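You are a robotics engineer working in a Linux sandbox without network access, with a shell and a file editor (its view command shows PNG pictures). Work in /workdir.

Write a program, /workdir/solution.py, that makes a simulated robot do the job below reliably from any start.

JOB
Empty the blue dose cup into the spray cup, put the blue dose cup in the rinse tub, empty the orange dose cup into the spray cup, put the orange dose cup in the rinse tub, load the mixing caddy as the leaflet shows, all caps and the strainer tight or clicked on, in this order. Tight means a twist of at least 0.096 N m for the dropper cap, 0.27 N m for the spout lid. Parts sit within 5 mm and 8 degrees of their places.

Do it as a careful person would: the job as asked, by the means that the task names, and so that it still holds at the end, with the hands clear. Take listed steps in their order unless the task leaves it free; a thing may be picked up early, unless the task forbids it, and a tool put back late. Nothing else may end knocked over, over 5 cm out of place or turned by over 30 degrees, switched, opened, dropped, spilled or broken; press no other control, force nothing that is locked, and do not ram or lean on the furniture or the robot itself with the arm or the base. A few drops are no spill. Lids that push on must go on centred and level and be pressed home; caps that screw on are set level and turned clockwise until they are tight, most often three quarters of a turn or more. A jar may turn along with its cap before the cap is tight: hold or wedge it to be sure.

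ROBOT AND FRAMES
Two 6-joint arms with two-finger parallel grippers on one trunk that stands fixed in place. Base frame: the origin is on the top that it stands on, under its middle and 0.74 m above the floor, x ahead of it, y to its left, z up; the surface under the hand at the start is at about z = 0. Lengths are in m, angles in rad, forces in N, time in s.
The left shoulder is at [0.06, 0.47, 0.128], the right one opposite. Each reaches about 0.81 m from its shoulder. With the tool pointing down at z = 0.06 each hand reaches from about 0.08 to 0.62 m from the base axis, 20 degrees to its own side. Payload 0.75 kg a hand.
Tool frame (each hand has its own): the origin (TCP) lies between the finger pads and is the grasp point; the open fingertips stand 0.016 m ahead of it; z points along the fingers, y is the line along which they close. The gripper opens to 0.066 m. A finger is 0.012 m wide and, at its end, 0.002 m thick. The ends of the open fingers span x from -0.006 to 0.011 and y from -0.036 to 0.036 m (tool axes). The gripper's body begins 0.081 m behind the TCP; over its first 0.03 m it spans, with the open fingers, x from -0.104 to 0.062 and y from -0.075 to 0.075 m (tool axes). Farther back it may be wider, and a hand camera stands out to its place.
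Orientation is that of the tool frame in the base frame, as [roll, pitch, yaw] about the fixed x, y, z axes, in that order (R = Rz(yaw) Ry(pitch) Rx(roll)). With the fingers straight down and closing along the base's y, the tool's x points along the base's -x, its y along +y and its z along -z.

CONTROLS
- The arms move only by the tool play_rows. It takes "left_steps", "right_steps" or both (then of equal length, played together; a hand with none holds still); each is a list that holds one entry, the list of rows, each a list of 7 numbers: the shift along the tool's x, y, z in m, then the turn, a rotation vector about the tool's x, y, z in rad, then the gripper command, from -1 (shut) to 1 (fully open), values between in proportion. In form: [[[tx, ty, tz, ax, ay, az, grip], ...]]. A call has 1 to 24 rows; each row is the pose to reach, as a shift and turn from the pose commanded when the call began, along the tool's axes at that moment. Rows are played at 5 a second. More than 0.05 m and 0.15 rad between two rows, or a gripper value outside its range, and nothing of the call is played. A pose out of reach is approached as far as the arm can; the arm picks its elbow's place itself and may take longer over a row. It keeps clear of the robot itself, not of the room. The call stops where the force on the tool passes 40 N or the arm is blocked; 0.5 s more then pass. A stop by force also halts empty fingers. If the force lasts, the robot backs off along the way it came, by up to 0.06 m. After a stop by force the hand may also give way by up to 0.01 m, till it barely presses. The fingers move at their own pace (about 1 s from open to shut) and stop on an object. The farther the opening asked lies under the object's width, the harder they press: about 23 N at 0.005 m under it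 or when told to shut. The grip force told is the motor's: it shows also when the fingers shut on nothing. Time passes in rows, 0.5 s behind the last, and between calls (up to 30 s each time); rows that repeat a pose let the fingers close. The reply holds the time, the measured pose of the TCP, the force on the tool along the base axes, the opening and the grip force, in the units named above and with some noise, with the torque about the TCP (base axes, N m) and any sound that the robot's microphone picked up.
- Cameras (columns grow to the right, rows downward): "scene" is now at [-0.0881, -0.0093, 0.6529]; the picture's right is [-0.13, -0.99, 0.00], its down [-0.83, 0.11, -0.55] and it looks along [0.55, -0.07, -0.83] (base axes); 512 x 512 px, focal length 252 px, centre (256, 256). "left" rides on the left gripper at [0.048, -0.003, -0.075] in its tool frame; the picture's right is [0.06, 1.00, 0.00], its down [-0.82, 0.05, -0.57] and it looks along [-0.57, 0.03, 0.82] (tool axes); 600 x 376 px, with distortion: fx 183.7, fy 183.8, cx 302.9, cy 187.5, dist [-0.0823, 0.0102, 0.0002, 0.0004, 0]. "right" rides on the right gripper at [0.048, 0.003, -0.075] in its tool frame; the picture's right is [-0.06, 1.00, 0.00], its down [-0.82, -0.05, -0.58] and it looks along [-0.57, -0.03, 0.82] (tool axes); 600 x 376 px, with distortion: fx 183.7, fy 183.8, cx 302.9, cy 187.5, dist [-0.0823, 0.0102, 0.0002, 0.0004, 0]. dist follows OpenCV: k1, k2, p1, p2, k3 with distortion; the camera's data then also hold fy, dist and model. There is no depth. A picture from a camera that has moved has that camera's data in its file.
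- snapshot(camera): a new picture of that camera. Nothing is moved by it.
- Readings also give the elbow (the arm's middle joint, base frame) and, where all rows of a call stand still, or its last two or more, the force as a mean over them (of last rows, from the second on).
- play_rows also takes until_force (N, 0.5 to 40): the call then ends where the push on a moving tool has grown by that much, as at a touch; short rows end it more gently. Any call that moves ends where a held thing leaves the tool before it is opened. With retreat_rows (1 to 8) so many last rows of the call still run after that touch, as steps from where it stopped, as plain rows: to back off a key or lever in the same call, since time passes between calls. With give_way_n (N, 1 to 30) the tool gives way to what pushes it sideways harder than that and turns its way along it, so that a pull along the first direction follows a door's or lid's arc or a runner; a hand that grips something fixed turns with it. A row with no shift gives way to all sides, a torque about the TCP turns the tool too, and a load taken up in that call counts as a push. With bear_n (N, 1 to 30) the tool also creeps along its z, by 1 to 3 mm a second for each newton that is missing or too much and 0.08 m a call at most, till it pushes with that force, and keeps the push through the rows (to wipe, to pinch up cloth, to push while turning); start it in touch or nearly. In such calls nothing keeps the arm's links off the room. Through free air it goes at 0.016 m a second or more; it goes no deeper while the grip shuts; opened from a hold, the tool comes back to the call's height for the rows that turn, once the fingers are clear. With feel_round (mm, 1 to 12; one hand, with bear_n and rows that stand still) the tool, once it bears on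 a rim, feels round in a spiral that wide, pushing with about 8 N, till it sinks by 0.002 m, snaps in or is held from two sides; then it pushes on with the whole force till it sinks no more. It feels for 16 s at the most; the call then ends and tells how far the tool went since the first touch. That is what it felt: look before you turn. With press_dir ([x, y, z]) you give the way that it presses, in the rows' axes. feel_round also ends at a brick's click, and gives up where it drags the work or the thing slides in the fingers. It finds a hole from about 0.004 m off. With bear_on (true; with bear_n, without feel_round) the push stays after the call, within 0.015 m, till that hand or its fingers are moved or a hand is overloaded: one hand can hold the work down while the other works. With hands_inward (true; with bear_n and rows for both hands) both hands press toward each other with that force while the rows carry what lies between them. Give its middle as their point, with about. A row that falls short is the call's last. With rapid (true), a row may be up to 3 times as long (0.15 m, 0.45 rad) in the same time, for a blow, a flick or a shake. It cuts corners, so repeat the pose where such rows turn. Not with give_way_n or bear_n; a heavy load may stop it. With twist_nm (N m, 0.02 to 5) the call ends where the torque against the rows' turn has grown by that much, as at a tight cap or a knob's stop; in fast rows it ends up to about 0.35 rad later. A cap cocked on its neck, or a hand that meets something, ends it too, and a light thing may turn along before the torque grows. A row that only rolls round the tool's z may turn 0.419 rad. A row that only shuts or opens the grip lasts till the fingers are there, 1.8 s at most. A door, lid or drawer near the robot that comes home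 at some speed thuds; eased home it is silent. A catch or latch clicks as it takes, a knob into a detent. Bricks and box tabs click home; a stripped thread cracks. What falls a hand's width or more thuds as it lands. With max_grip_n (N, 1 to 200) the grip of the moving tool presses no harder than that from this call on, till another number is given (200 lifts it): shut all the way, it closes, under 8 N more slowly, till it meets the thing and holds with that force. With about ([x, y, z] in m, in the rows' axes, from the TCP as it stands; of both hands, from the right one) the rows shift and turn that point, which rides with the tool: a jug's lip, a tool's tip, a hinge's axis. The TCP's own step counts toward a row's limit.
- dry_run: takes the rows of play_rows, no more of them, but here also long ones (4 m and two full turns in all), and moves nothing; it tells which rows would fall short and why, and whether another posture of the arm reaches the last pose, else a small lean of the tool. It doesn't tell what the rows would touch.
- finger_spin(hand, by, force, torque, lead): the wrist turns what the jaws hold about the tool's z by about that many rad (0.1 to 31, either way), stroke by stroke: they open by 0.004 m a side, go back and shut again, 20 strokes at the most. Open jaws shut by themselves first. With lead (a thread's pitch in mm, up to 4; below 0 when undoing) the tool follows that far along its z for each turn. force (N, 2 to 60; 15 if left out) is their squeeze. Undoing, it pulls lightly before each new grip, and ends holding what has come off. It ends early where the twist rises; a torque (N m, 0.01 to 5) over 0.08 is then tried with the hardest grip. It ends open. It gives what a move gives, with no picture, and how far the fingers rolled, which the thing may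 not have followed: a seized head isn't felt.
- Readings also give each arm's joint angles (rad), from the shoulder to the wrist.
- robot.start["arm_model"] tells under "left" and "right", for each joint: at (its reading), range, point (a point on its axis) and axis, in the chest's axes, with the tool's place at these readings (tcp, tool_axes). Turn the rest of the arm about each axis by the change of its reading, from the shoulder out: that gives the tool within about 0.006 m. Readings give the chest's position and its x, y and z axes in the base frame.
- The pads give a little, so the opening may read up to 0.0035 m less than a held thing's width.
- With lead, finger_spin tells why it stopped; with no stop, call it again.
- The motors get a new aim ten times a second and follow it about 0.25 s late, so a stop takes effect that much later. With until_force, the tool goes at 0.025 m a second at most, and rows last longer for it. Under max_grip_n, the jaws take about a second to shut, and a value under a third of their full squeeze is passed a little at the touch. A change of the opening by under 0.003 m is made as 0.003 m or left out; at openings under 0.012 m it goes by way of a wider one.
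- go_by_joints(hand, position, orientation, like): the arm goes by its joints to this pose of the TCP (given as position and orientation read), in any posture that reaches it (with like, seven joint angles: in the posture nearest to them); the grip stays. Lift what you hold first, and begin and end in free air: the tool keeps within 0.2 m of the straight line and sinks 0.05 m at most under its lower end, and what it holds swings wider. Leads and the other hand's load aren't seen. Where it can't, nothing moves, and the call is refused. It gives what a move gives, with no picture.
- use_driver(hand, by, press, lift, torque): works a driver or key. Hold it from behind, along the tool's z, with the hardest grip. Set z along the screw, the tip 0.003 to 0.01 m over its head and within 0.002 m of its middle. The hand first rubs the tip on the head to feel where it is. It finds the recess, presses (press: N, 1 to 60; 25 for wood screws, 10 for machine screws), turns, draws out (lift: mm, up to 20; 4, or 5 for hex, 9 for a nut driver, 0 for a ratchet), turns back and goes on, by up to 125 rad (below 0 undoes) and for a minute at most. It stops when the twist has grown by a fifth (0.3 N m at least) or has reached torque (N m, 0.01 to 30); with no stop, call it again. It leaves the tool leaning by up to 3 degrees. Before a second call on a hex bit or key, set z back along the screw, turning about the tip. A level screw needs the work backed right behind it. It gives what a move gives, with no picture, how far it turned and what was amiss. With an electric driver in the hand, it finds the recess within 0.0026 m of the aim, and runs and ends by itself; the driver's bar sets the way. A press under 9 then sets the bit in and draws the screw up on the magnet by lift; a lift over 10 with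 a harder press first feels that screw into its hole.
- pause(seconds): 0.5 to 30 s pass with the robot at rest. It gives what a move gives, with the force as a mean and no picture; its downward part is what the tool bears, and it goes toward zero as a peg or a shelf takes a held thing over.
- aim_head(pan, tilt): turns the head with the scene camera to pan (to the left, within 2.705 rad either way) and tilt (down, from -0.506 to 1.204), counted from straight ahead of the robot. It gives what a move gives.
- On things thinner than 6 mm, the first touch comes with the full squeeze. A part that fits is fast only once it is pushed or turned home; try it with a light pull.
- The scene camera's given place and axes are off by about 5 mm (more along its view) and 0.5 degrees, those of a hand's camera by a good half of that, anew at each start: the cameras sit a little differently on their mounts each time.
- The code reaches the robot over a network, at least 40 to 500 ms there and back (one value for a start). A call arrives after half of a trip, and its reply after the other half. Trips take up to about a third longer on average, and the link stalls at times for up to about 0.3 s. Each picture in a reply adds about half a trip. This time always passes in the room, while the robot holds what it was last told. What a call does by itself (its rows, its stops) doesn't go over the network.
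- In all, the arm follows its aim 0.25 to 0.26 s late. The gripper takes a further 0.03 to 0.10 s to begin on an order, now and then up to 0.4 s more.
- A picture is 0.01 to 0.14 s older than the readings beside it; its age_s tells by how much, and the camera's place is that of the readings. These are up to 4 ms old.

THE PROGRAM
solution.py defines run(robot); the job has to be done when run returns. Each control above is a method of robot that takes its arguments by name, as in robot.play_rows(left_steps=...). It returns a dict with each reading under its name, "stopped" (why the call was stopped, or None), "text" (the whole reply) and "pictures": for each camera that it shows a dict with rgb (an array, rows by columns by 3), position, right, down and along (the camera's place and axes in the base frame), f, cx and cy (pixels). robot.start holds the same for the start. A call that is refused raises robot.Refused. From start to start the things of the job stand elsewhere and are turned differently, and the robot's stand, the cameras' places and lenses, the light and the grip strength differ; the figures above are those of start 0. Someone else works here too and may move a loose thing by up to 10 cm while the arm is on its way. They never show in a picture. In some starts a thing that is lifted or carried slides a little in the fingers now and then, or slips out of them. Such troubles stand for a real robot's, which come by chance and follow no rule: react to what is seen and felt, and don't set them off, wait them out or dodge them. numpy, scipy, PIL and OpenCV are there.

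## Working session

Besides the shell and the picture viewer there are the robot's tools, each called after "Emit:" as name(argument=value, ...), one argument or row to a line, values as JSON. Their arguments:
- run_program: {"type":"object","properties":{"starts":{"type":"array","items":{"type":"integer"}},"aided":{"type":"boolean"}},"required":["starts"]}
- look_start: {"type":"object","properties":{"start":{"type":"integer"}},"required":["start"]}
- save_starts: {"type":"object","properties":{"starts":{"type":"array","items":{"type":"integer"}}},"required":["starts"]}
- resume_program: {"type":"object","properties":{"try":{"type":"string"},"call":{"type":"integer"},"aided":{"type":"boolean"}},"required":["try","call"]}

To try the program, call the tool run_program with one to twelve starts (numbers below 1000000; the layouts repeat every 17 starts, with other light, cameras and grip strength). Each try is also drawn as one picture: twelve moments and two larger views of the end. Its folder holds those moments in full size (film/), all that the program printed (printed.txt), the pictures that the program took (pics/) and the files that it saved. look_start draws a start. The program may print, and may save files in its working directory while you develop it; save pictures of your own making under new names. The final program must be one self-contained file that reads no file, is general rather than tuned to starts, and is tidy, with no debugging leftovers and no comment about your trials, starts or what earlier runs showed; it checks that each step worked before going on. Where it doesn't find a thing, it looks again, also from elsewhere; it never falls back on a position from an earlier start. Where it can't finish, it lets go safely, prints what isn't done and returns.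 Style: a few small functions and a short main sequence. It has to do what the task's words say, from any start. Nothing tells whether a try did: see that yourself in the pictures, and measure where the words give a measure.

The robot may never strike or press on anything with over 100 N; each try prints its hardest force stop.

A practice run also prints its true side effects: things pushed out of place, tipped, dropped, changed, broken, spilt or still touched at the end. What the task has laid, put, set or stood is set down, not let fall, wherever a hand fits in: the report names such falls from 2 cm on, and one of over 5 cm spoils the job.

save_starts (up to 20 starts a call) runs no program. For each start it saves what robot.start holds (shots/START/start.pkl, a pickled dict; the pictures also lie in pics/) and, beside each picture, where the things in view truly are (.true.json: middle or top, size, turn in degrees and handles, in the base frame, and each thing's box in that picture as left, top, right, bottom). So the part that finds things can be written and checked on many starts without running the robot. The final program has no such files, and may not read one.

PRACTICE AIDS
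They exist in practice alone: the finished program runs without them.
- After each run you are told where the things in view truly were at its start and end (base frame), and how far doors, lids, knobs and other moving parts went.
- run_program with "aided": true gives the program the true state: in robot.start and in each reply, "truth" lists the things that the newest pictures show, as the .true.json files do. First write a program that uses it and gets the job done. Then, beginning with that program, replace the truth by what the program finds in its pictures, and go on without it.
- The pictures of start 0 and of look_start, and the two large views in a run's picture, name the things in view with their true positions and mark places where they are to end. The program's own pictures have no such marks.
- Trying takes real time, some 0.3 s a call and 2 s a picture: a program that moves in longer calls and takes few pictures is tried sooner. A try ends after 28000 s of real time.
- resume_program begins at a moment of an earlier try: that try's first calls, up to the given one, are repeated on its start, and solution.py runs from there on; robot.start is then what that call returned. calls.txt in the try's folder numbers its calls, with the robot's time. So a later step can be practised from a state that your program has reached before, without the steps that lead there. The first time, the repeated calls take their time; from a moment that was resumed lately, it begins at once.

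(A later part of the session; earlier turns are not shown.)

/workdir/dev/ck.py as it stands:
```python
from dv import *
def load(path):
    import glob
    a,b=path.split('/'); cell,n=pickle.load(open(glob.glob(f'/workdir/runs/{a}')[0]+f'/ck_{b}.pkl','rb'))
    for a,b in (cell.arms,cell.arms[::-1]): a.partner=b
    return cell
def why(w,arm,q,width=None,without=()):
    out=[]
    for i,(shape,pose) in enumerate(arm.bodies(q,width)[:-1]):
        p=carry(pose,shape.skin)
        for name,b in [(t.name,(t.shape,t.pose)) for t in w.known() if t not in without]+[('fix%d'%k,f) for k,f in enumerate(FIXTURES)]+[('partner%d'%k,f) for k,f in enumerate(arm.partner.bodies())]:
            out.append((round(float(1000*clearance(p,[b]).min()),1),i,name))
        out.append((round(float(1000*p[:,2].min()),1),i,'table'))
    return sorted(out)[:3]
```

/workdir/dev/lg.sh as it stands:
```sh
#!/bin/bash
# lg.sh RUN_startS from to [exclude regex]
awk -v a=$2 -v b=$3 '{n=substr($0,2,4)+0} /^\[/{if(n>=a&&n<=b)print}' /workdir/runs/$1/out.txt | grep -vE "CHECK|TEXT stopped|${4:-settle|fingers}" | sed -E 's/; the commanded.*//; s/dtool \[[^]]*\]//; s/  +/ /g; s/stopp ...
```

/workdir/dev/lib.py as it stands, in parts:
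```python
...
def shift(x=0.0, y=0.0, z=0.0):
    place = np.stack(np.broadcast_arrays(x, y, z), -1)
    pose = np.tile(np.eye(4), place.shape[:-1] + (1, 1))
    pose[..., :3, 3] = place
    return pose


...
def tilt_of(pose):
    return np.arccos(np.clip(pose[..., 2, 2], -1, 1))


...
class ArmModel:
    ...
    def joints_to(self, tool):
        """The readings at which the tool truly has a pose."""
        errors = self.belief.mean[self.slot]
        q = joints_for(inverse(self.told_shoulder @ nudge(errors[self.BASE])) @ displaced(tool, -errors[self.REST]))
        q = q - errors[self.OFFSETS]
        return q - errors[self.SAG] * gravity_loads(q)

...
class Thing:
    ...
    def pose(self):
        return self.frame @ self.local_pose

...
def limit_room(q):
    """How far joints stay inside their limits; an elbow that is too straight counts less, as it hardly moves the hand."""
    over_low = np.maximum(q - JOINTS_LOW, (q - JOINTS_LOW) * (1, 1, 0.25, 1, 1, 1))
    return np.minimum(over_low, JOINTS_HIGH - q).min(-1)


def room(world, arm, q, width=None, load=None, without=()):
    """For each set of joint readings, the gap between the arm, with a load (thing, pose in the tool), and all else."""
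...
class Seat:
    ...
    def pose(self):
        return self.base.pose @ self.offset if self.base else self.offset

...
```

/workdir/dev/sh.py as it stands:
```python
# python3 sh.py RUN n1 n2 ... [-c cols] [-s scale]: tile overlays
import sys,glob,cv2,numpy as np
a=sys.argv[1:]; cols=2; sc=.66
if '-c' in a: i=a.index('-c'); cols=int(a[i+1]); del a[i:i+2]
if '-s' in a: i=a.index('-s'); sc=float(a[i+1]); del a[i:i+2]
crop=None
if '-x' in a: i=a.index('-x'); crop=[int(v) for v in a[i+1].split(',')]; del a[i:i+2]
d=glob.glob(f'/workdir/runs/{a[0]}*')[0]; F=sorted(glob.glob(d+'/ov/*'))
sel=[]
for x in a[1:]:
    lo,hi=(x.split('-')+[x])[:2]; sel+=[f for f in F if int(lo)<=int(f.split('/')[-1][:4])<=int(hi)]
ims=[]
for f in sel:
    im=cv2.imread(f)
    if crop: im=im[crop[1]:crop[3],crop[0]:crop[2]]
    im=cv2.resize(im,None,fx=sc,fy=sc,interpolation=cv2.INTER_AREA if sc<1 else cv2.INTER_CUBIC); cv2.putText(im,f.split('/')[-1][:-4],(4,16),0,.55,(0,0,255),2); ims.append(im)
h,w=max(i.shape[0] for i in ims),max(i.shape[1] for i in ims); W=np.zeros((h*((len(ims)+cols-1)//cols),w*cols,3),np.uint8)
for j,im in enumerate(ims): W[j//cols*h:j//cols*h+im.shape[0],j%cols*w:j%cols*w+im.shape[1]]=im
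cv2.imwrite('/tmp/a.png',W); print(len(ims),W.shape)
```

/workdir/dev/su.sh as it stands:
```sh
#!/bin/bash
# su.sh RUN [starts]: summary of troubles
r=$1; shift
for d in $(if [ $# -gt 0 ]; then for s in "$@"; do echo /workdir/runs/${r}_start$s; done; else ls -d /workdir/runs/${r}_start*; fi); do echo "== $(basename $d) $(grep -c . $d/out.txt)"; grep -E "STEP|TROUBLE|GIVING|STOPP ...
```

Emit:
run_program(
  starts=[0,1,2,3,6,7,8,9,10,11,12,13],
  aided=true,
)

```text
start 0: the program ran to its end; ended at 2053 s after 919 calls; force stops 0; side effects: none; picture: runs/037_start0/film.png
truly, at the start (base frame, m): blue dose cup middle [0.354, 0.075, 0.03], turned -21.0 degrees; spray cup middle [0.48, 0.043, 0.045], turned 119.0 degrees; rinse tub inside top [0.322, 0.349, 0.004], turned -71.0 degrees; orange dose cup middle [0.566, 0.284, 0.022], turned -128.0 degrees; mixing caddy middle [0.336, -0.1, 0.016], turned -90.0 degrees; reducer dropper middle [0.458, -0.338, 0.082], turned 135.0 degrees; gloss dropper middle [0.333, -0.378, 0.067], turned -90.0 degrees; paint dropper middle [0.266, -0.489, 0.049], turned -98.0 degrees; dropper cap middle [0.509, -0.433, 0.01], turned 20.0 degrees; dropper cap middle [0.245, -0.295, 0.018], turned 90.0 degrees; dropper cap middle [0.475, -0.137, 0.01], turned -108.0 degrees; spout lid middle [0.194, 0.203, 0.022], turned -176.0 degrees; paint strainer middle [0.234, -0.04, 0.007], turned -22.0 degrees; dust cap middle [0.565, 0.18, 0.014], turned -24.0 degrees; cup board middle [0.336, 0.15, 0.004], turned -90.0 degrees; polishing cloth middle [0.338, -0.624, 0.017], its own corners [[0.346, -0.633, 0.001], [0.391, -0.539, 0.001], [0.364, -0.552, 0.034], [0.264, -0.756, 0.001]], 26% lying open
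truly, at the end (base frame, m): blue dose cup middle [0.357, 0.36, 0.026], turned -57.0 degrees; spray cup middle [0.294, -0.099, 0.049], turned 108.0 degrees; rinse tub inside top [0.322, 0.349, 0.004], turned -71.0 degrees; orange dose cup middle [0.29, 0.337, 0.026], turned 87.0 degrees; mixing caddy middle [0.334, -0.099, 0.016], turned -90.0 degrees; reducer dropper middle [0.371, -0.019, 0.082], turned 171.0 degrees; gloss dropper middle [0.371, -0.104, 0.067], turned -57.0 degrees; paint dropper middle [0.371, -0.179, 0.057], turned -46.0 degrees; dropper cap middle [0.371, -0.019, 0.15], turned -103.0 degrees; dropper cap middle [0.371, -0.104, 0.12], turned -75.0 degrees; dropper cap middle [0.371, -0.179, 0.099], turned 78.0 degrees; spout lid middle [0.294, -0.099, 0.097], turned -73.0 degrees; paint strainer middle [0.234, -0.04, 0.007], turned -22.0 degrees; dust cap middle [0.565, 0.18, 0.014], turned -24.0 degrees; polishing cloth middle [0.338, -0.624, 0.017], its own corners [[0.346, -0.633, 0.001], [0.391, -0.539, 0.001], [0.364, -0.552, 0.034], [0.264, -0.756, 0.001]], 26% lying open; bottle board middle [0.336, -0.34, 0.004], turned -90.0 degrees
GIVING UP at 16 neither hand can take the strainer anywhere
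real 1804 cpu 221 calls 917

start 1: the program ran to its end; ended at 868 s after 321 calls; force stops 0; side effects: none; picture: runs/037_start1/film.png
truly, at the start (base frame, m): blue dose cup middle [0.462, 0.207, 0.022], turned 156.0 degrees; spray cup middle [0.31, 0.237, 0.049], turned 90.0 degrees; rinse tub inside top [0.25, 0.396, 0.004], turned -78.0 degrees; orange dose cup middle [0.395, 0.167, 0.03], turned -44.0 degrees; mixing caddy middle [0.288, -0.061, 0.016], turned -92.0 degrees; reducer dropper middle [0.42, -0.137, 0.074], turned 80.0 degrees; gloss dropper middle [0.283, -0.328, 0.067], turned -90.0 degrees; paint dropper middle [0.189, -0.425, 0.017], turned -169.0 degrees; dropper cap middle [0.417, -0.352, 0.015], turned -46.0 degrees; dropper cap middle [0.195, -0.245, 0.018], turned 90.0 degrees; dropper cap middle [0.408, -0.271, 0.018], turned -152.0 degrees; spout lid middle [0.102, -0.059, 0.017], turned -117.0 degrees; paint strainer middle [0.374, 0.309, 0.007], turned -61.0 degrees; dust cap middle [0.011, 0.19, 0.014], turned -40.0 degrees; polishing cloth middle [0.288, -0.574, 0.017], its own corners [[0.296, -0.583, 0.001], [0.341, -0.489, 0.001], [0.314, -0.502, 0.034], [0.214, -0.706, 0.001]], 26% lying open; cup board middle [0.286, 0.2, 0.004], turned -90.0 degrees
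truly, at the end (base frame, m): blue dose cup middle [0.285, 0.404, 0.026], turned 59.0 degrees; spray cup middle [0.31, 0.237, 0.049], turned 90.0 degrees; rinse tub inside top [0.25, 0.396, 0.004], turned -78.0 degrees; orange dose cup middle [0.215, 0.39, 0.026], turned -17.0 degrees; mixing caddy middle [0.288, -0.061, 0.016], turned -92.0 degrees; reducer dropper middle [0.33, 0.019, 0.082], turned 97.0 degrees; gloss dropper middle [0.328, -0.067, 0.067], turned -73.0 degrees; paint dropper middle [0.189, -0.425, 0.017], turned -169.0 degrees; dropper cap middle [0.417, -0.352, 0.015], turned -46.0 degrees; dropper cap middle [0.195, -0.245, 0.018], turned 90.0 degrees; dropper cap middle [0.408, -0.271, 0.018], turned -152.0 degrees; spout lid middle [0.102, -0.059, 0.017], turned -117.0 degrees; paint strainer middle [0.374, 0.309, 0.007], turned -61.0 degrees; dust cap middle [0.011, 0.19, 0.014], turned -40.0 degrees; polishing cloth middle [0.288, -0.574, 0.017], its own corners [[0.296, -0.583, 0.001], [0.341, -0.489, 0.001], [0.314, -0.502, 0.034], [0.214, -0.706, 0.001]], 26% lying open; rinse tub middle [0.25, 0.396, 0.011], turned -78.0 degrees
GIVING UP at 6 the right arm was stopped: out of reach
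real 824 cpu 133 calls 321

start 2: the program ran to its end; ended at 2767 s after 1138 calls; force stops 0; side effects: none; picture: runs/037_start2/film.png
truly, at the start (base frame, m): blue dose cup middle [0.054, 0.195, 0.022], turned -156.0 degrees; spray cup middle [0.468, 0.14, 0.041], turned 172.0 degrees; rinse tub inside top [0.276, 0.488, 0.004], turned -99.0 degrees; orange dose cup middle [0.222, 0.389, 0.03], turned -73.0 degrees; mixing caddy middle [0.329, 0.049, 0.016], turned -89.0 degrees; reducer dropper middle [0.53, -0.218, 0.074], turned 100.0 degrees; gloss dropper middle [0.346, -0.229, 0.067], turned -95.0 degrees; paint dropper middle [0.149, -0.335, 0.049], turned 109.0 degrees; dropper cap middle [0.562, -0.292, 0.01], turned 20.0 degrees; dropper cap middle [0.266, -0.138, 0.018], turned 85.0 degrees; dropper cap middle [0.454, -0.036, 0.01], turned 149.0 degrees; spout lid middle [0.145, -0.001, 0.017], turned 0.0 degrees; paint strainer middle [0.489, 0.303, 0.007], turned 63.0 degrees; dust cap middle [0.362, 0.37, 0.022], turned -151.0 degrees; polishing cloth middle [0.338, -0.474, 0.017], its own corners [[0.346, -0.483, 0.001], [0.391, -0.389, 0.001], [0.364, -0.402, 0.034], [0.264, -0.606, 0.001]], 26% lying open; cup board middle [0.336, 0.3, 0.004], turned -90.0 degrees
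truly, at the end (base frame, m): blue dose cup middle [0.313, 0.482, 0.026], turned -89.0 degrees; spray cup middle [0.29, 0.046, 0.049], turned 143.0 degrees; rinse tub inside top [0.276, 0.488, 0.004], turned -99.0 degrees; orange dose cup middle [0.243, 0.493, 0.026], turned -60.0 degrees; mixing caddy middle [0.328, 0.048, 0.016], turned -89.0 degrees; reducer dropper middle [0.364, 0.128, 0.082], turned -177.0 degrees; gloss dropper middle [0.366, 0.042, 0.067], turned -79.0 degrees; paint dropper middle [0.369, -0.03, 0.057], turned 116.0 degrees; dropper cap middle [0.364, 0.128, 0.15], turned -158.0 degrees; dropper cap middle [0.366, 0.042, 0.12], turned 29.0 degrees; dropper cap middle [0.369, -0.03, 0.099], turned -30.0 degrees; spout lid middle [0.29, 0.046, 0.097], turned 19.0 degrees; dust cap middle [0.29, 0.046, 0.114], turned 169.0 degrees; polishing cloth middle [0.338, -0.474, 0.017], its own corners [[0.346, -0.483, 0.001], [0.391, -0.389, 0.001], [0.364, -0.402, 0.034], [0.264, -0.606, 0.001]], 26% lying open; rinse tub middle [0.276, 0.488, 0.011], turned -99.0 degrees; cup board middle [0.336, 0.3, 0.004], turned -90.0 degrees
DONE 25
real 2160 cpu 223 calls 1134

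start 3: the program ran to its end; ended at 2558 s after 1142 calls; force stops 0; side effects: none; picture: runs/037_start3/film.png
truly, at the start (base frame, m): blue dose cup middle [0.155, -0.057, 0.022], turned -28.0 degrees; spray cup middle [0.407, 0.3, 0.047], turned -110.0 degrees; rinse tub inside top [0.235, 0.391, 0.004], turned -108.0 degrees; orange dose cup middle [0.375, 0.162, 0.03], turned -159.0 degrees; mixing caddy middle [0.293, -0.058, 0.016], turned -89.0 degrees; reducer dropper middle [0.436, -0.394, 0.074], turned 93.0 degrees; gloss dropper middle [0.287, -0.329, 0.067], turned -88.0 degrees; paint dropper middle [0.258, -0.417, 0.049], turned 97.0 degrees; dropper cap middle [0.367, -0.232, 0.018], turned -48.0 degrees; dropper cap middle [0.197, -0.248, 0.018], turned 92.0 degrees; dropper cap middle [0.412, -0.097, 0.01], turned -30.0 degrees; spout lid middle [0.035, 0.177, 0.017], turned -90.0 degrees; paint strainer middle [0.32, 0.25, 0.015], turned 109.0 degrees; dust cap middle [0.108, 0.166, 0.014], turned -96.0 degrees; polishing cloth middle [0.288, -0.574, 0.017], its own corners [[0.296, -0.583, 0.001], [0.341, -0.489, 0.001], [0.314, -0.502, 0.034], [0.214, -0.706, 0.001]], 26% lying open; cup board middle [0.297, 0.203, 0.004], turned -94.0 degrees
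truly, at the end (base frame, m): blue dose cup middle [0.268, 0.379, 0.026], turned -48.0 degrees; spray cup middle [0.257, -0.06, 0.049], turned 127.0 degrees; rinse tub inside top [0.235, 0.39, 0.004], turned -107.0 degrees; orange dose cup middle [0.203, 0.4, 0.026], turned 170.0 degrees; mixing caddy middle [0.294, -0.058, 0.016], turned -89.0 degrees; reducer dropper middle [0.33, 0.022, 0.082], turned 138.0 degrees; gloss dropper middle [0.331, -0.063, 0.067], turned -62.0 degrees; paint dropper middle [0.334, -0.138, 0.057], turned 132.0 degrees; dropper cap middle [0.33, 0.022, 0.15], turned 162.0 degrees; dropper cap middle [0.331, -0.063, 0.12], turned -111.0 degrees; dropper cap middle [0.334, -0.138, 0.099], turned -176.0 degrees; spout lid middle [0.257, -0.06, 0.097], turned -59.0 degrees; dust cap middle [0.257, -0.06, 0.114], turned -66.0 degrees; polishing cloth middle [0.288, -0.574, 0.017], its own corners [[0.296, -0.583, 0.001], [0.341, -0.489, 0.001], [0.314, -0.502, 0.034], [0.214, -0.706, 0.001]], 26% lying open; rinse tub middle [0.235, 0.39, 0.011], turned -107.0 degrees; bottle board middle [0.289, -0.29, 0.004], turned -88.0 degrees
DONE 25
real 2104 cpu 206 calls 1137

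start 6: the program ran to its end; ended at 1047 s after 391 calls; force stops 0; side effects: none; picture: runs/037_start6/film.png
truly, at the start (base frame, m): blue dose cup middle [0.492, 0.224, 0.022], turned 177.0 degrees; spray cup middle [0.252, 0.128, 0.049], turned 71.0 degrees; rinse tub inside top [0.288, 0.386, 0.004], turned -101.0 degrees; orange dose cup middle [0.466, 0.339, 0.022], turned 6.0 degrees; mixing caddy middle [0.336, -0.05, 0.016], turned -90.0 degrees; reducer dropper middle [0.568, -0.334, 0.025], turned 93.0 degrees; gloss dropper middle [0.333, -0.328, 0.067], turned -90.0 degrees; paint dropper middle [0.133, -0.346, 0.018], turned 91.0 degrees; dropper cap middle [0.381, -0.267, 0.018], turned 168.0 degrees; dropper cap middle [0.245, -0.245, 0.018], turned 90.0 degrees; dropper cap middle [0.465, -0.094, 0.01], turned -177.0 degrees; spout lid middle [0.153, 0.199, 0.021], turned -4.0 degrees; paint strainer middle [0.26, 0.276, 0.015], turned -112.0 degrees; dust cap middle [0.304, 0.28, 0.022], turned -84.0 degrees; polishing cloth middle [0.338, -0.574, 0.017], its own corners [[0.346, -0.583, 0.001], [0.391, -0.489, 0.001], [0.364, -0.502, 0.034], [0.264, -0.706, 0.001]], 26% lying open; cup board middle [0.307, 0.204, 0.004], turned -95.0 degrees
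truly, at the end (base frame, m): blue dose cup middle [0.323, 0.378, 0.026], turned 69.0 degrees; spray cup middle [0.252, 0.128, 0.049], turned 71.0 degrees; rinse tub inside top [0.288, 0.386, 0.004], turned -101.0 degrees; orange dose cup middle [0.255, 0.392, 0.026], turned 68.0 degrees; mixing caddy middle [0.336, -0.05, 0.016], turned -90.0 degrees; reducer dropper middle [0.374, 0.03, 0.082], turned 111.0 degrees; gloss dropper middle [0.374, -0.055, 0.067], turned -69.0 degrees; paint dropper middle [0.133, -0.346, 0.018], turned 91.0 degrees; dropper cap middle [0.387, -0.262, 0.018], turned 167.0 degrees; dropper cap middle [0.245, -0.245, 0.018], turned 90.0 degrees; dropper cap middle [0.465, -0.094, 0.01], turned -177.0 degrees; spout lid middle [0.153, 0.199, 0.021], turned -4.0 degrees; paint strainer middle [0.26, 0.276, 0.015], turned -112.0 degrees; dust cap middle [0.304, 0.28, 0.022], turned -84.0 degrees; polishing cloth middle [0.338, -0.574, 0.017], its own corners [[0.346, -0.583, 0.001], [0.391, -0.489, 0.001], [0.364, -0.502, 0.034], [0.264, -0.706, 0.001]], 26% lying open; rinse tub middle [0.288, 0.386, 0.011], turned -101.0 degrees
GIVING UP at 6 the right arm was stopped: out of reach
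real 1039 cpu 208 calls 391

start 7: the program ran to its end; ended at 2291 s after 1080 calls; force stops 0; side effects: none; picture: runs/037_start7/film.png
truly, at the start (base frame, m): blue dose cup middle [0.383, 0.274, 0.03], turned -16.0 degrees; spray cup middle [0.287, 0.316, 0.049], turned -54.0 degrees; rinse tub inside top [0.309, 0.422, 0.004], turned -86.0 degrees; orange dose cup middle [0.078, 0.328, 0.022], turned -22.0 degrees; mixing caddy middle [0.336, 0.0, 0.016], turned -90.0 degrees; reducer dropper middle [0.465, -0.134, 0.074], turned 28.0 degrees; gloss dropper middle [0.333, -0.278, 0.067], turned -90.0 degrees; paint dropper middle [0.283, -0.38, 0.049], turned 37.0 degrees; dropper cap middle [0.472, 0.059, 0.01], turned 53.0 degrees; dropper cap middle [0.245, -0.195, 0.018], turned 90.0 degrees; dropper cap middle [0.164, -0.152, 0.01], turned 158.0 degrees; spout lid middle [0.049, 0.167, 0.017], turned 6.0 degrees; paint strainer middle [0.483, 0.243, 0.007], turned -94.0 degrees; dust cap middle [0.19, 0.097, 0.014], turned 159.0 degrees; polishing cloth middle [0.338, -0.524, 0.017], its own corners [[0.346, -0.533, 0.001], [0.391, -0.439, 0.001], [0.364, -0.452, 0.034], [0.264, -0.656, 0.001]], 26% lying open; cup board middle [0.336, 0.25, 0.004], turned -90.0 degrees
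truly, at the end (base frame, m): blue dose cup middle [0.342, 0.425, 0.026], turned -27.0 degrees; spray cup middle [0.298, 0.0, 0.049], turned -107.0 degrees; rinse tub inside top [0.309, 0.422, 0.004], turned -86.0 degrees; orange dose cup middle [0.274, 0.42, 0.026], turned 56.0 degrees; mixing caddy middle [0.336, -0.001, 0.016], turned -90.0 degrees; reducer dropper middle [0.374, 0.078, 0.082], turned 41.0 degrees; gloss dropper middle [0.373, -0.006, 0.067], turned -78.0 degrees; paint dropper middle [0.373, -0.081, 0.057], turned 67.0 degrees; dropper cap middle [0.374, 0.078, 0.15], turned -127.0 degrees; dropper cap middle [0.373, -0.006, 0.12], turned -118.0 degrees; dropper cap middle [0.373, -0.081, 0.099], turned -46.0 degrees; spout lid middle [0.298, 0.0, 0.097], turned 12.0 degrees; dust cap middle [0.298, 0.0, 0.114], turned 174.0 degrees; polishing cloth middle [0.338, -0.524, 0.017], its own corners [[0.346, -0.533, 0.001], [0.391, -0.439, 0.001], [0.364, -0.452, 0.034], [0.264, -0.656, 0.001]], 26% lying open; rinse tub middle [0.309, 0.422, 0.011], turned -86.0 degrees; bottle board middle [0.336, -0.241, 0.004], turned -90.0 degrees
DONE 25
real 1945 cpu 203 calls 1074

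start 8: the program ran to its end; ended at 2874 s after 1009 calls; force stops 0; side effects: none; picture: runs/037_start8/film.png
truly, at the start (base frame, m): blue dose cup middle [0.531, 0.206, 0.022], turned -82.0 degrees; spray cup middle [0.155, -0.042, 0.041], turned -68.0 degrees; rinse tub inside top [0.275, 0.308, 0.004], turned -91.0 degrees; orange dose cup middle [0.077, 0.126, 0.022], turned 84.0 degrees; mixing caddy middle [0.286, -0.1, 0.016], turned -90.0 degrees; reducer dropper middle [0.425, -0.068, 0.074], turned 111.0 degrees; gloss dropper middle [0.283, -0.378, 0.067], turned -90.0 degrees; paint dropper middle [0.185, -0.474, 0.049], turned 2.0 degrees; dropper cap middle [0.503, -0.362, 0.01], turned 11.0 degrees; dropper cap middle [0.195, -0.295, 0.018], turned 90.0 degrees; dropper cap middle [0.428, 0.019, 0.01], turned 162.0 degrees; spout lid middle [0.156, 0.145, 0.024], turned 100.0 degrees; paint strainer middle [0.384, 0.069, 0.015], turned 143.0 degrees; dust cap middle [0.307, 0.202, 0.022], turned -26.0 degrees; cup board middle [0.286, 0.15, 0.004], turned -90.0 degrees; polishing cloth middle [0.288, -0.624, 0.017], its own corners [[0.296, -0.633, 0.001], [0.341, -0.539, 0.001], [0.314, -0.552, 0.034], [0.214, -0.756, 0.001]], 26% lying open
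truly, at the end (base frame, m): blue dose cup middle [0.313, 0.309, 0.026], turned 146.0 degrees; spray cup middle [0.155, -0.042, 0.041], turned -68.0 degrees; rinse tub inside top [0.275, 0.308, 0.004], turned -91.0 degrees; orange dose cup middle [0.24, 0.312, 0.026], turned 46.0 degrees; mixing caddy middle [0.286, -0.1, 0.016], turned -90.0 degrees; reducer dropper middle [0.323, -0.02, 0.082], turned 118.0 degrees; gloss dropper middle [0.323, -0.105, 0.067], turned -64.0 degrees; paint dropper middle [0.325, -0.179, 0.057], turned 59.0 degrees; dropper cap middle [0.503, -0.362, 0.01], turned 11.0 degrees; dropper cap middle [0.195, -0.295, 0.018], turned 90.0 degrees; dropper cap middle [0.428, 0.019, 0.01], turned 162.0 degrees; spout lid middle [0.156, 0.145, 0.024], turned 100.0 degrees; paint strainer middle [0.384, 0.069, 0.015], turned 143.0 degrees; dust cap middle [0.307, 0.202, 0.022], turned -26.0 degrees; polishing cloth middle [0.287, -0.626, 0.017], its own corners [[0.296, -0.633, 0.001], [0.341, -0.539, 0.001], [0.247, -0.653, 0.036], [0.214, -0.756, 0.001]], 25% lying open; bottle board middle [0.286, -0.34, 0.004], turned -90.0 degrees
GIVING UP at 7 the orange cap is nowhere to be seen
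real 2022 cpu 302 calls 1009

start 9: the program ran to its end; ended at 2530 s after 1055 calls; force stops 0; side effects: none; picture: runs/037_start9/film.png
truly, at the start (base frame, m): blue dose cup middle [0.59, 0.233, 0.022], turned -22.0 degrees; spray cup middle [0.306, 0.196, 0.049], turned -55.0 degrees; rinse tub inside top [0.332, 0.443, 0.004], turned -85.0 degrees; orange dose cup middle [0.333, 0.334, 0.03], turned -120.0 degrees; mixing caddy middle [0.326, -0.002, 0.016], turned -88.0 degrees; reducer dropper middle [0.13, -0.168, 0.074], turned -170.0 degrees; gloss dropper middle [0.333, -0.278, 0.067], turned -90.0 degrees; paint dropper middle [0.235, -0.345, 0.049], turned 10.0 degrees; dropper cap middle [0.206, 0.093, 0.01], turned -84.0 degrees; dropper cap middle [0.245, -0.195, 0.018], turned 90.0 degrees; dropper cap middle [0.441, -0.151, 0.014], turned -153.0 degrees; spout lid middle [0.405, 0.206, 0.025], turned -70.0 degrees; paint strainer middle [0.215, 0.252, 0.015], turned 1.0 degrees; dust cap middle [0.449, 0.033, 0.014], turned -54.0 degrees; polishing cloth middle [0.338, -0.524, 0.017], its own corners [[0.346, -0.533, 0.001], [0.391, -0.439, 0.001], [0.364, -0.452, 0.034], [0.264, -0.656, 0.001]], 26% lying open; cup board middle [0.329, 0.246, 0.004], turned -89.0 degrees
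truly, at the end (base frame, m): blue dose cup middle [0.366, 0.446, 0.026], turned -129.0 degrees; spray cup middle [0.287, -0.006, 0.049], turned -70.0 degrees; rinse tub inside top [0.332, 0.443, 0.004], turned -85.0 degrees; orange dose cup middle [0.298, 0.44, 0.026], turned -105.0 degrees; mixing caddy middle [0.326, -0.004, 0.016], turned -88.0 degrees; reducer dropper middle [0.363, 0.077, 0.082], turned 175.0 degrees; gloss dropper middle [0.364, -0.008, 0.067], turned -61.0 degrees; paint dropper middle [0.368, -0.083, 0.057], turned 29.0 degrees; dropper cap middle [0.363, 0.077, 0.15], turned 83.0 degrees; dropper cap middle [0.364, -0.008, 0.12], turned -47.0 degrees; dropper cap middle [0.368, -0.083, 0.099], turned -4.0 degrees; spout lid middle [0.287, -0.006, 0.097], turned -93.0 degrees; dust cap middle [0.287, -0.006, 0.114], turned -97.0 degrees; polishing cloth middle [0.338, -0.524, 0.017], its own corners [[0.346, -0.533, 0.001], [0.391, -0.439, 0.001], [0.364, -0.452, 0.034], [0.264, -0.656, 0.001]], 26% lying open; rinse tub middle [0.332, 0.443, 0.011], turned -85.0 degrees; bottle board middle [0.336, -0.24, 0.004], turned -90.0 degrees
DONE 25
real 1967 cpu 203 calls 1049

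start 10: the program ran to its end; ended at 2015 s after 960 calls; force stops 0; side effects: none; picture: runs/037_start10/film.png
truly, at the start (base frame, m): blue dose cup middle [0.439, 0.059, 0.022], turned -101.0 degrees; spray cup middle [0.243, 0.152, 0.049], turned 12.0 degrees; rinse tub inside top [0.264, 0.374, 0.004], turned -92.0 degrees; orange dose cup middle [0.109, 0.166, 0.022], turned 114.0 degrees; mixing caddy middle [0.297, -0.037, 0.016], turned -88.0 degrees; reducer dropper middle [0.368, -0.299, 0.082], turned 57.0 degrees; gloss dropper middle [0.297, -0.327, 0.067], turned -94.0 degrees; paint dropper middle [0.065, -0.313, 0.049], turned 170.0 degrees; dropper cap middle [0.206, -0.303, 0.018], turned 31.0 degrees; dropper cap middle [0.215, -0.238, 0.018], turned 86.0 degrees; dropper cap middle [0.455, 0.005, 0.01], turned -14.0 degrees; spout lid middle [0.138, 0.053, 0.017], turned 76.0 degrees; paint strainer middle [0.297, 0.281, 0.015], turned 4.0 degrees; dust cap middle [0.133, 0.234, 0.018], turned -65.0 degrees; polishing cloth middle [0.288, -0.574, 0.017], its own corners [[0.296, -0.583, 0.001], [0.341, -0.489, 0.001], [0.314, -0.502, 0.034], [0.214, -0.706, 0.001]], 26% lying open; cup board middle [0.275, 0.21, 0.004], turned -85.0 degrees
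truly, at the end (base frame, m): blue dose cup middle [0.298, 0.373, 0.026], turned 122.0 degrees; spray cup middle [0.258, -0.039, 0.049], turned 46.0 degrees; rinse tub inside top [0.264, 0.374, 0.004], turned -92.0 degrees; orange dose cup middle [0.229, 0.375, 0.026], turned -171.0 degrees; mixing caddy middle [0.297, -0.037, 0.016], turned -88.0 degrees; reducer dropper middle [0.331, 0.043, 0.082], turned 94.0 degrees; gloss dropper middle [0.335, -0.041, 0.067], turned -61.0 degrees; paint dropper middle [0.337, -0.116, 0.057], turned 135.0 degrees; dropper cap middle [0.331, 0.043, 0.15], turned -56.0 degrees; dropper cap middle [0.335, -0.041, 0.12], turned -88.0 degrees; dropper cap middle [0.337, -0.116, 0.099], turned 167.0 degrees; spout lid middle [0.258, -0.039, 0.097], turned 59.0 degrees; dust cap middle [0.258, -0.039, 0.114], turned 37.0 degrees; polishing cloth middle [0.288, -0.574, 0.017], its own corners [[0.296, -0.583, 0.001], [0.341, -0.489, 0.001], [0.314, -0.502, 0.034], [0.214, -0.706, 0.001]], 26% lying open; rinse tub middle [0.264, 0.374, 0.011], turned -92.0 degrees; bottle board middle [0.303, -0.289, 0.004], turned -94.0 degrees
DONE 25
real 1811 cpu 181 calls 960

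start 11: the program ran to its end; ended at 1182 s after 463 calls; force stops 0; side effects: none; picture: runs/037_start11/film.png
truly, at the start (base frame, m): blue dose cup middle [0.443, 0.248, 0.03], turned 162.0 degrees; spray cup middle [0.535, 0.338, 0.041], turned -111.0 degrees; rinse tub inside top [0.28, 0.426, 0.004], turned -78.0 degrees; orange dose cup middle [0.152, 0.289, 0.022], turned 1.0 degrees; mixing caddy middle [0.34, -0.008, 0.016], turned -90.0 degrees; reducer dropper middle [0.451, -0.307, 0.082], turned 175.0 degrees; gloss dropper middle [0.329, -0.282, 0.067], turned -90.0 degrees; paint dropper middle [0.268, -0.343, 0.049], turned -97.0 degrees; dropper cap middle [0.463, -0.212, 0.015], turned 29.0 degrees; dropper cap middle [0.241, -0.199, 0.018], turned 90.0 degrees; dropper cap middle [0.392, -0.177, 0.018], turned -91.0 degrees; spout lid middle [0.274, 0.23, 0.025], turned 145.0 degrees; paint strainer middle [0.164, 0.218, 0.007], turned 154.0 degrees; dust cap middle [0.188, 0.067, 0.014], turned -157.0 degrees; polishing cloth middle [0.338, -0.524, 0.017], its own corners [[0.346, -0.533, 0.001], [0.391, -0.439, 0.001], [0.364, -0.452, 0.034], [0.264, -0.656, 0.001]], 26% lying open; cup board middle [0.324, 0.257, 0.004], turned -90.0 degrees
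truly, at the end (base frame, m): blue dose cup middle [0.315, 0.433, 0.026], turned -100.0 degrees; spray cup middle [0.535, 0.338, 0.041], turned -111.0 degrees; rinse tub inside top [0.28, 0.426, 0.004], turned -78.0 degrees; orange dose cup middle [0.246, 0.419, 0.026], turned 73.0 degrees; mixing caddy middle [0.34, -0.008, 0.016], turned -90.0 degrees; reducer dropper middle [0.379, 0.072, 0.082], turned -151.0 degrees; gloss dropper middle [0.378, -0.014, 0.067], turned -68.0 degrees; paint dropper middle [0.379, -0.088, 0.057], turned -73.0 degrees; dropper cap middle [0.463, -0.212, 0.015], turned 29.0 degrees; dropper cap middle [0.241, -0.199, 0.018], turned 90.0 degrees; dropper cap middle [0.392, -0.177, 0.018], turned -91.0 degrees; spout lid middle [0.274, 0.23, 0.025], turned 145.0 degrees; paint strainer middle [0.164, 0.218, 0.007], turned 154.0 degrees; dust cap middle [0.188, 0.067, 0.014], turned -157.0 degrees; polishing cloth middle [0.338, -0.524, 0.017], its own corners [[0.346, -0.533, 0.001], [0.391, -0.439, 0.001], [0.364, -0.452, 0.034], [0.264, -0.656, 0.001]], 26% lying open; rinse tub middle [0.28, 0.426, 0.011], turned -78.0 degrees
GIVING UP at 6 the paint is not where it was
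real 1101 cpu 185 calls 463

start 12: the program ran to its end; ended at 2618 s after 1151 calls; force stops 0; side effects: none; picture: runs/037_start12/film.png
truly, at the start (base frame, m): blue dose cup middle [0.561, 0.27, 0.022], turned 44.0 degrees; spray cup middle [0.26, 0.204, 0.049], turned 8.0 degrees; rinse tub inside top [0.297, 0.338, 0.004], turned -109.0 degrees; orange dose cup middle [0.316, 0.089, 0.03], turned -114.0 degrees; mixing caddy middle [0.349, -0.106, 0.016], turned -88.0 degrees; reducer dropper middle [0.56, -0.352, 0.026], turned 77.0 degrees; gloss dropper middle [0.333, -0.378, 0.067], turned -90.0 degrees; paint dropper middle [0.368, -0.468, 0.049], turned -111.0 degrees; dropper cap middle [0.465, -0.439, 0.01], turned -179.0 degrees; dropper cap middle [0.245, -0.295, 0.018], turned 90.0 degrees; dropper cap middle [0.472, 0.02, 0.01], turned -132.0 degrees; spout lid middle [0.451, 0.179, 0.025], turned 41.0 degrees; paint strainer middle [0.229, 0.039, 0.007], turned 140.0 degrees; dust cap middle [0.474, -0.066, 0.014], turned -34.0 degrees; cup board middle [0.336, 0.15, 0.004], turned -90.0 degrees; rinse tub middle [0.297, 0.338, 0.011], turned -109.0 degrees
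truly, at the end (base frame, m): blue dose cup middle [0.33, 0.327, 0.026], turned -109.0 degrees; spray cup middle [0.31, -0.105, 0.049], turned 39.0 degrees; rinse tub inside top [0.297, 0.338, 0.004], turned -109.0 degrees; orange dose cup middle [0.264, 0.35, 0.026], turned -11.0 degrees; mixing caddy middle [0.348, -0.105, 0.016], turned -88.0 degrees; reducer dropper middle [0.383, -0.023, 0.082], turned 162.0 degrees; gloss dropper middle [0.387, -0.107, 0.067], turned -54.0 degrees; paint dropper middle [0.388, -0.183, 0.057], turned -44.0 degrees; dropper cap middle [0.383, -0.023, 0.15], turned 83.0 degrees; dropper cap middle [0.387, -0.107, 0.12], turned -80.0 degrees; dropper cap middle [0.388, -0.183, 0.099], turned 59.0 degrees; spout lid middle [0.31, -0.105, 0.097], turned 38.0 degrees; dust cap middle [0.31, -0.105, 0.114], turned -1.0 degrees; polishing cloth middle [0.338, -0.624, 0.017], its own corners [[0.347, -0.633, 0.001], [0.392, -0.538, 0.001], [0.364, -0.552, 0.034], [0.264, -0.756, 0.001]], 26% lying open; rinse tub middle [0.297, 0.338, 0.011], turned -109.0 degrees; bottle board middle [0.336, -0.34, 0.004], turned -90.0 degrees
DONE 25
real 2073 cpu 232 calls 1148

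start 13: the program ran to its end; ended at 2504 s after 1162 calls; force stops 0; side effects: none; picture: runs/037_start13/film.png
truly, at the start (base frame, m): blue dose cup middle [0.325, 0.273, 0.03], turned 38.0 degrees; spray cup middle [0.164, 0.168, 0.041], turned 179.0 degrees; rinse tub inside top [0.283, 0.386, 0.004], turned -83.0 degrees; orange dose cup middle [0.464, 0.099, 0.022], turned 124.0 degrees; mixing caddy middle [0.333, -0.054, 0.016], turned -88.0 degrees; reducer dropper middle [0.455, -0.495, 0.026], turned -179.0 degrees; gloss dropper middle [0.333, -0.328, 0.067], turned -90.0 degrees; paint dropper middle [0.206, -0.43, 0.049], turned 150.0 degrees; dropper cap middle [0.503, -0.32, 0.01], turned 65.0 degrees; dropper cap middle [0.245, -0.245, 0.018], turned 90.0 degrees; dropper cap middle [0.169, -0.137, 0.01], turned -106.0 degrees; spout lid middle [0.407, 0.203, 0.025], turned -5.0 degrees; paint strainer middle [0.516, 0.3, 0.007], turned 89.0 degrees; dust cap middle [0.203, -0.035, 0.014], turned -92.0 degrees; polishing cloth middle [0.338, -0.574, 0.017], its own corners [[0.346, -0.583, 0.001], [0.391, -0.489, 0.001], [0.364, -0.502, 0.034], [0.264, -0.706, 0.001]], 26% lying open; cup board middle [0.316, 0.192, 0.004], turned -91.0 degrees
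truly, at the end (base frame, m): blue dose cup middle [0.318, 0.392, 0.026], turned 28.0 degrees; spray cup middle [0.294, -0.054, 0.049], turned -167.0 degrees; rinse tub inside top [0.283, 0.386, 0.004], turned -83.0 degrees; orange dose cup middle [0.247, 0.383, 0.026], turned -28.0 degrees; mixing caddy middle [0.332, -0.053, 0.016], turned -88.0 degrees; reducer dropper middle [0.367, 0.028, 0.082], turned 70.0 degrees; gloss dropper middle [0.37, -0.056, 0.067], turned -61.0 degrees; paint dropper middle [0.375, -0.133, 0.057], turned 149.0 degrees; dropper cap middle [0.367, 0.028, 0.15], turned -75.0 degrees; dropper cap middle [0.37, -0.056, 0.12], turned -90.0 degrees; dropper cap middle [0.375, -0.133, 0.099], turned 35.0 degrees; spout lid middle [0.294, -0.054, 0.097], turned -24.0 degrees; dust cap middle [0.294, -0.054, 0.114], turned -64.0 degrees; polishing cloth middle [0.338, -0.574, 0.017], its own corners [[0.346, -0.583, 0.001], [0.391, -0.489, 0.001], [0.364, -0.502, 0.034], [0.264, -0.706, 0.001]], 26% lying open; rinse tub middle [0.283, 0.386, 0.011], turned -83.0 degrees; bottle board middle [0.336, -0.29, 0.004], turned -90.0 degrees
DONE 25
real 2121 cpu 202 calls 1158
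```

```bash
cd /workdir/dev; rm -rf ../bak/src_037; cp -r ../src ../bak/src_037; ./su.sh 037 | cut -c1-130
```

```text
== 037_start0 686
[ 892] STEP 16 click the strainer in
   [ 892] TROUBLE neither hand can take the strainer anywhere
   x6
   [ 917] GIVING UP neither hand can take the strainer anywhere
== 037_start1 289
[ 255] STEP 6 put the paint in the caddy
   [ 261] TROUBLE the right arm was stopped: out of reach
   x6
   [ 320] GIVING UP the right arm was stopped: out of reach
== 037_start10 676
[ 960] STEP 24 leave the orange dose cup in the rinse tub
   [ 960] DONE
== 037_start11 362
[ 263] STEP 6 put the paint in the caddy
   [ 285] STOPPED stopped in row 4 (right hand): the held thing left the tool
   [ 286] TROUBLE the right arm was stopped: stopped in row 4 (right hand): the held thing left the tool
   [ 303] TROUBLE the paint is not where it was
   x5
   [ 462] GIVING UP the paint is not where it was
== 037_start12 755
[ 839] STEP 14 screw the spout lid on the spray cup
   [ 948] TROUBLE the spout lid is not where it was
[1148] STEP 24 leave the orange dose cup in the rinse tub
   [1148] DONE
== 037_start13 735
[1158] STEP 24 leave the orange dose cup in the rinse tub
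   [1158] DONE
== 037_start2 772
[1134] STEP 24 leave the orange dose cup in the rinse tub
   [1134] DONE
== 037_start3 756
[ 709] STEP 14 screw the spout lid on the spray cup
   [ 766] TROUBLE the right arm was stopped: out of reach
[ 875] STEP 15 keep the spray cup in the caddy
   [ 881] TROUBLE the capped spray cup is not where it was
[ 937] STEP 17 click the dust cap on
   [1050] TROUBLE the dust cap does not go onto its place
[1137] STEP 24 leave the orange dose cup in the rinse tub
   [1137] DONE
== 037_start6 356
[ 169] STEP 4 put the reducer in the caddy
   [ 194] TROUBLE the reducer is not where it was
   [ 196] TROUBLE the right arm cannot bring the reducer to its place
[ 297] STEP 6 put the paint in the caddy
   x3
   [ 306] TROUBLE the right arm was stopped: out of reach
   x6
   [ 387] GIVING UP the right arm was stopped: out of reach
== 037_start7 733
[ 928] STEP 16 click the strainer in
   [ 963] TROUBLE the strainer is not where it was
[1074] STEP 24 leave the orange dose cup in the rinse tub
   [1074] DONE
== 037_start8 672
   [ 188] TROUBLE the orange cap is nowhere to be seen
[ 188] STEP 0 empty the blue dose cup
   [ 192] TROUBLE the blue dose cup is not where it was
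[ 445] STEP 7 screw the orange cap on the reducer
   x4
   [ 448] TROUBLE the orange cap is not where it was
   [ 562] TROUBLE the orange cap is nowhere to be seen
   x5
   [1009] GIVING UP the orange cap is nowhere to be seen
== 037_start9 707
[1049] STEP 24 leave the orange dose cup in the rinse tub
   [1049] DONE
```

```bash
cd /workdir/dev; W=260 ./lg.sh 037_start1 255 275 xxx; echo; W=260 ./lg.sh 037_start11 263 330 settle
```

```text
[ 255] STEP 6 put the paint in the caddy real 621
[ 255] stopover paint ..
[ 255] -> (seat(None,[ 0.178 -0.14 0.018]),..)
[ 255] pick paint hold(right,grip(w36,l90),1)
[ 255] approach paint hold(right,grip(w36,l90),1)
[ 257] look right paint:98
[ 258] settle right calls 1 err [-0. -0.9 -1.4] [ 5. -0. 1.]
[ 259] look right paint:98
[ 260] TEXT right hand out of reach, approached as far as the arm can: row 1 (row 1: the arm would meet the robot's body; short by 0.008 m and 0.017 rad)
[ 261] TROUBLE the right arm was stopped: out of reach
[ 261] recover keep_load=1
[ 263] fingers right (0.0599) -> 0.0599 0.0 moved [-0.4 -0.2 -0.3]
[ 265] find caddy
[ 265] inspect caddy
[ 267] look right 
[ 269] look right 
[ 269] -> bool
[ 270] stopover paint ..
[ 270] -> (seat(None,[ 0.178 -0.14 0.018]),..)
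[ 270] pick paint hold(right,grip(w36,l90),1)
[ 270] approach paint hold(right,grip(w36,l90),1)
[ 272] look right paint:98
[ 274] settle right calls 2 err [-0. -0.4 -0.4] [ 4. -2. -0.]
[ 275] look right paint:99

[ 263] STEP 6 put the paint in the caddy real 638
[ 263] pick paint hold(right,grip(w19,l-0),1)
[ 263] approach paint hold(right,grip(w19,l-0),1)
[ 265] look right paint:92
[ 267] look right paint:89
[ 270] fingers right (0,200) -> 0.0177 25.9 moved [0. 0. 0.]
[ 272] look right paint:81
[ 272] set_down paint seat(caddy,[ 0.383 -0.083 0.008])
[ 274] look right caddy:99 paint:89(14.2,1.0)
[ 281] look left paint:94
[ 281] lower paint seat(caddy,[ 0.383 -0.083 0.008])
[ 285] STOPPED row 4 (right hand): the held thing left the tool
[ 286] TROUBLE the right arm was stopped: row 4 (right hand): the held thing left the tool
[ 286] recover keep_load=1
[ 288] fingers right (0.014) -> 0.014 0.1 moved [-0.1 -0. -0.3]
[ 292] find caddy
[ 292] inspect caddy
[ 294] look right paint:56(6.0,10.2)
[ 296] look right paint:41
[ 296] -> bool
[ 296] find paint
[ 296] inspect paint
[ 298] look right paint:29
[ 300] look right paint:38
[ 300] reconsidered paint [ 0.381 -0.088 0.034] 10 -> [ 0.384 -0.101 0.045] 84
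[ 300] -> bool
[ 301] stopover paint ..
[ 301] -> (seat(None,[ 0.238 -0.12 0.018]),..)
[ 301] pick paint hold(right,grip(w36,l90),1)
[ 301] approach paint hold(right,grip(w36,l90),1)
[ 303] look right paint:27
[ 303] TROUBLE the paint is not where it was
[ 303] recover keep_load=2
[ 304] find caddy
[ 304] inspect caddy
[ 306] look right paint:46
[ 308] look right 
[ 308] -> bool
[ 308] find paint
[ 308] inspect paint
[ 310] look right paint:51(0.4,1.1)
[ 312] look right 
[ 312] -> bool
[ 316] look right 
[ 318] look right 
[ 321] look right 
[ 323] look right paint:28
[ 323] inspect paint
[ 325] look right paint:22
[ 327] look right paint:15
[ 327] reconsidered paint [ 0.383 -0.101 0.045] 83 -> [ 0.384 -0.083 0.032] 0
[ 327] -> bool
[ 329] tour 
```

```bash
cd /workdir/dev; export OMP_NUM_THREADS=1; cat > l7.py <<'E'
from ck import *
c=load('037_start0/16'); w=c.world; t=w['strainer']
print(t.pose[:3,3].round(3),t.pose[:3,2].round(2),w['caddy'].middle)
for arm in w.arms:
  for g in GRIPS['strainer']:
        tools=t.pose@AZIMUTHS@g.pose; q=arm.joints_to(np.array([tools,tools@shift(z=-.05),shift(z=.02)@tools]))
        ok=np.nonzero(tilt_of(tools)>100*DEG)[0]
        if not len(ok): continue
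        lr=limit_room(q).min(0); rm=room(w,arm,q,g.opening,without=[t]).min(0)
        i=ok[np.argmax(np.minimum(lr[ok]/30,rm[ok]))]
        print(arm.name,round(np.arctan2(-g.pose[0,2],-g.pose[2,2])/DEG),round(g.width*1000),'lr',limit_room(q[:,i]).min().round(2),why(w,arm,q[0,i],g.opening,[t])[:2],why(w,arm,q[1,i],g.opening,[t])[:1],round(tools[i,2,1],2))
E
python3 l7.py; python3 sh.py 037_start0 892-900 -c 2 -s .8
```

```text
[ 0.234 -0.048  0.006] [0.06 0.99 0.14] [ 0.335  -0.0974  0.0159]
left 45 17 lr -0.1 [(-4.8, 0, 'caddy'), (-4.6, 2, 'table')] [(12.6, 0, 'caddy')] 0.33
left -45 17 lr -0.11 [(-4.8, 2, 'caddy'), (-3.2, 0, 'table')] [(14.0, 2, 'caddy')] -0.33
left 55 17 lr 0.16 [(-3.8, 2, 'table'), (-2.7, 0, 'caddy')] [(16.6, 0, 'caddy')] 0.33
left -55 17 lr 0.05 [(-2.7, 0, 'table'), (-2.5, 2, 'caddy')] [(17.7, 2, 'caddy')] -0.33
left 35 17 lr -0.12 [(-7.1, 2, 'table'), (-4.9, 0, 'caddy')] [(12.3, 0, 'caddy')] 0.49
left -35 17 lr -0.01 [(-7.2, 2, 'caddy'), (-3.4, 0, 'table')] [(9.1, 2, 'caddy')] -0.33
left 80 17 lr 0.52 [(-1.0, 2, 'table'), (0.2, 0, 'caddy')] [(24.3, 0, 'caddy')] 0.33
left -80 17 lr -0.05 [(-0.9, 0, 'table'), (0.3, 2, 'caddy')] [(24.4, 2, 'caddy')] -0.33
left 100 17 lr 0.02 [(-2.3, 2, 'table'), (2.0, 0, 'caddy')] [(21.6, 0, 'caddy')] 0.33
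left -100 17 lr -0.01 [(-3.0, 0, 'table'), (2.0, 2, 'caddy')] [(20.8, 2, 'caddy')] -0.33
left 135 17 lr -0.35 [(-13.7, 6, 'table'), (-7.9, 5, 'table')] [(11.0, 6, 'table')] -0.01
left -135 17 lr -0.25 [(-6.2, 0, 'table'), (0.2, 4, 'table')] [(16.2, 0, 'table')] -0.49
left -180 22 lr 0.1 [(0.7, 2, 'table'), (4.2, 0, 'caddy')] [(13.2, 2, 'capped spray cup')] 0.14
left -180 22 lr 0.31 [(-0.1, 0, 'table'), (5.2, 2, 'table')] [(21.4, 0, 'caddy')] -0.14
right 45 17 lr -0.18 [(-4.8, 0, 'caddy'), (-4.6, 2, 'table')] [(13.2, 0, 'caddy')] 0.33
right -45 17 lr -0.17 [(-5.3, 0, 'table'), (-1.5, 2, 'caddy')] [(18.4, 2, 'caddy')] -0.49
right 55 17 lr -0.14 [(-3.8, 2, 'table'), (-2.7, 0, 'caddy')] [(16.6, 0, 'caddy')] 0.33
right -55 17 lr 0.18 [(-2.7, 0, 'table'), (-2.5, 2, 'caddy')] [(17.7, 2, 'caddy')] -0.33
right 35 17 lr -0.29 [(-8.7, 2, 'table'), (-3.3, 4, 'table')] [(17.5, 2, 'table')] 0.63
right -35 17 lr -0.29 [(-5.7, 0, 'table'), (-4.0, 6, 'table')] [(16.2, 6, 'cup board')] -0.49
right 80 17 lr -0.01 [(-3.2, 0, 'caddy'), (1.6, 2, 'table')] [(23.9, 0, 'caddy')] 0.17
right -80 17 lr 0.63 [(-0.9, 0, 'table'), (0.3, 2, 'caddy')] [(24.4, 2, 'caddy')] -0.33
right 100 17 lr -0.1 [(-2.3, 2, 'table'), (2.0, 0, 'caddy')] [(21.6, 0, 'caddy')] 0.33
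right -100 17 lr 0.39 [(-3.0, 0, 'table'), (2.0, 2, 'caddy')] [(20.8, 2, 'caddy')] -0.33
right 135 17 lr 0.31 [(-15.0, 4, 'capped spray cup'), (-13.3, 6, 'table')] [(-4.3, 0, 'capped spray cup')] -0.01
right -135 17 lr -0.04 [(-7.4, 0, 'table'), (-1.0, 4, 'table')] [(18.0, 0, 'table')] -0.49
right -180 22 lr 0.72 [(0.7, 2, 'table'), (4.2, 0, 'caddy')] [(13.2, 2, 'capped spray cup')] 0.14
right -180 22 lr 0.65 [(-0.1, 0, 'table'), (5.2, 2, 'table')] [(21.4, 0, 'caddy')] -0.14
3 (902, 1440, 3)
```

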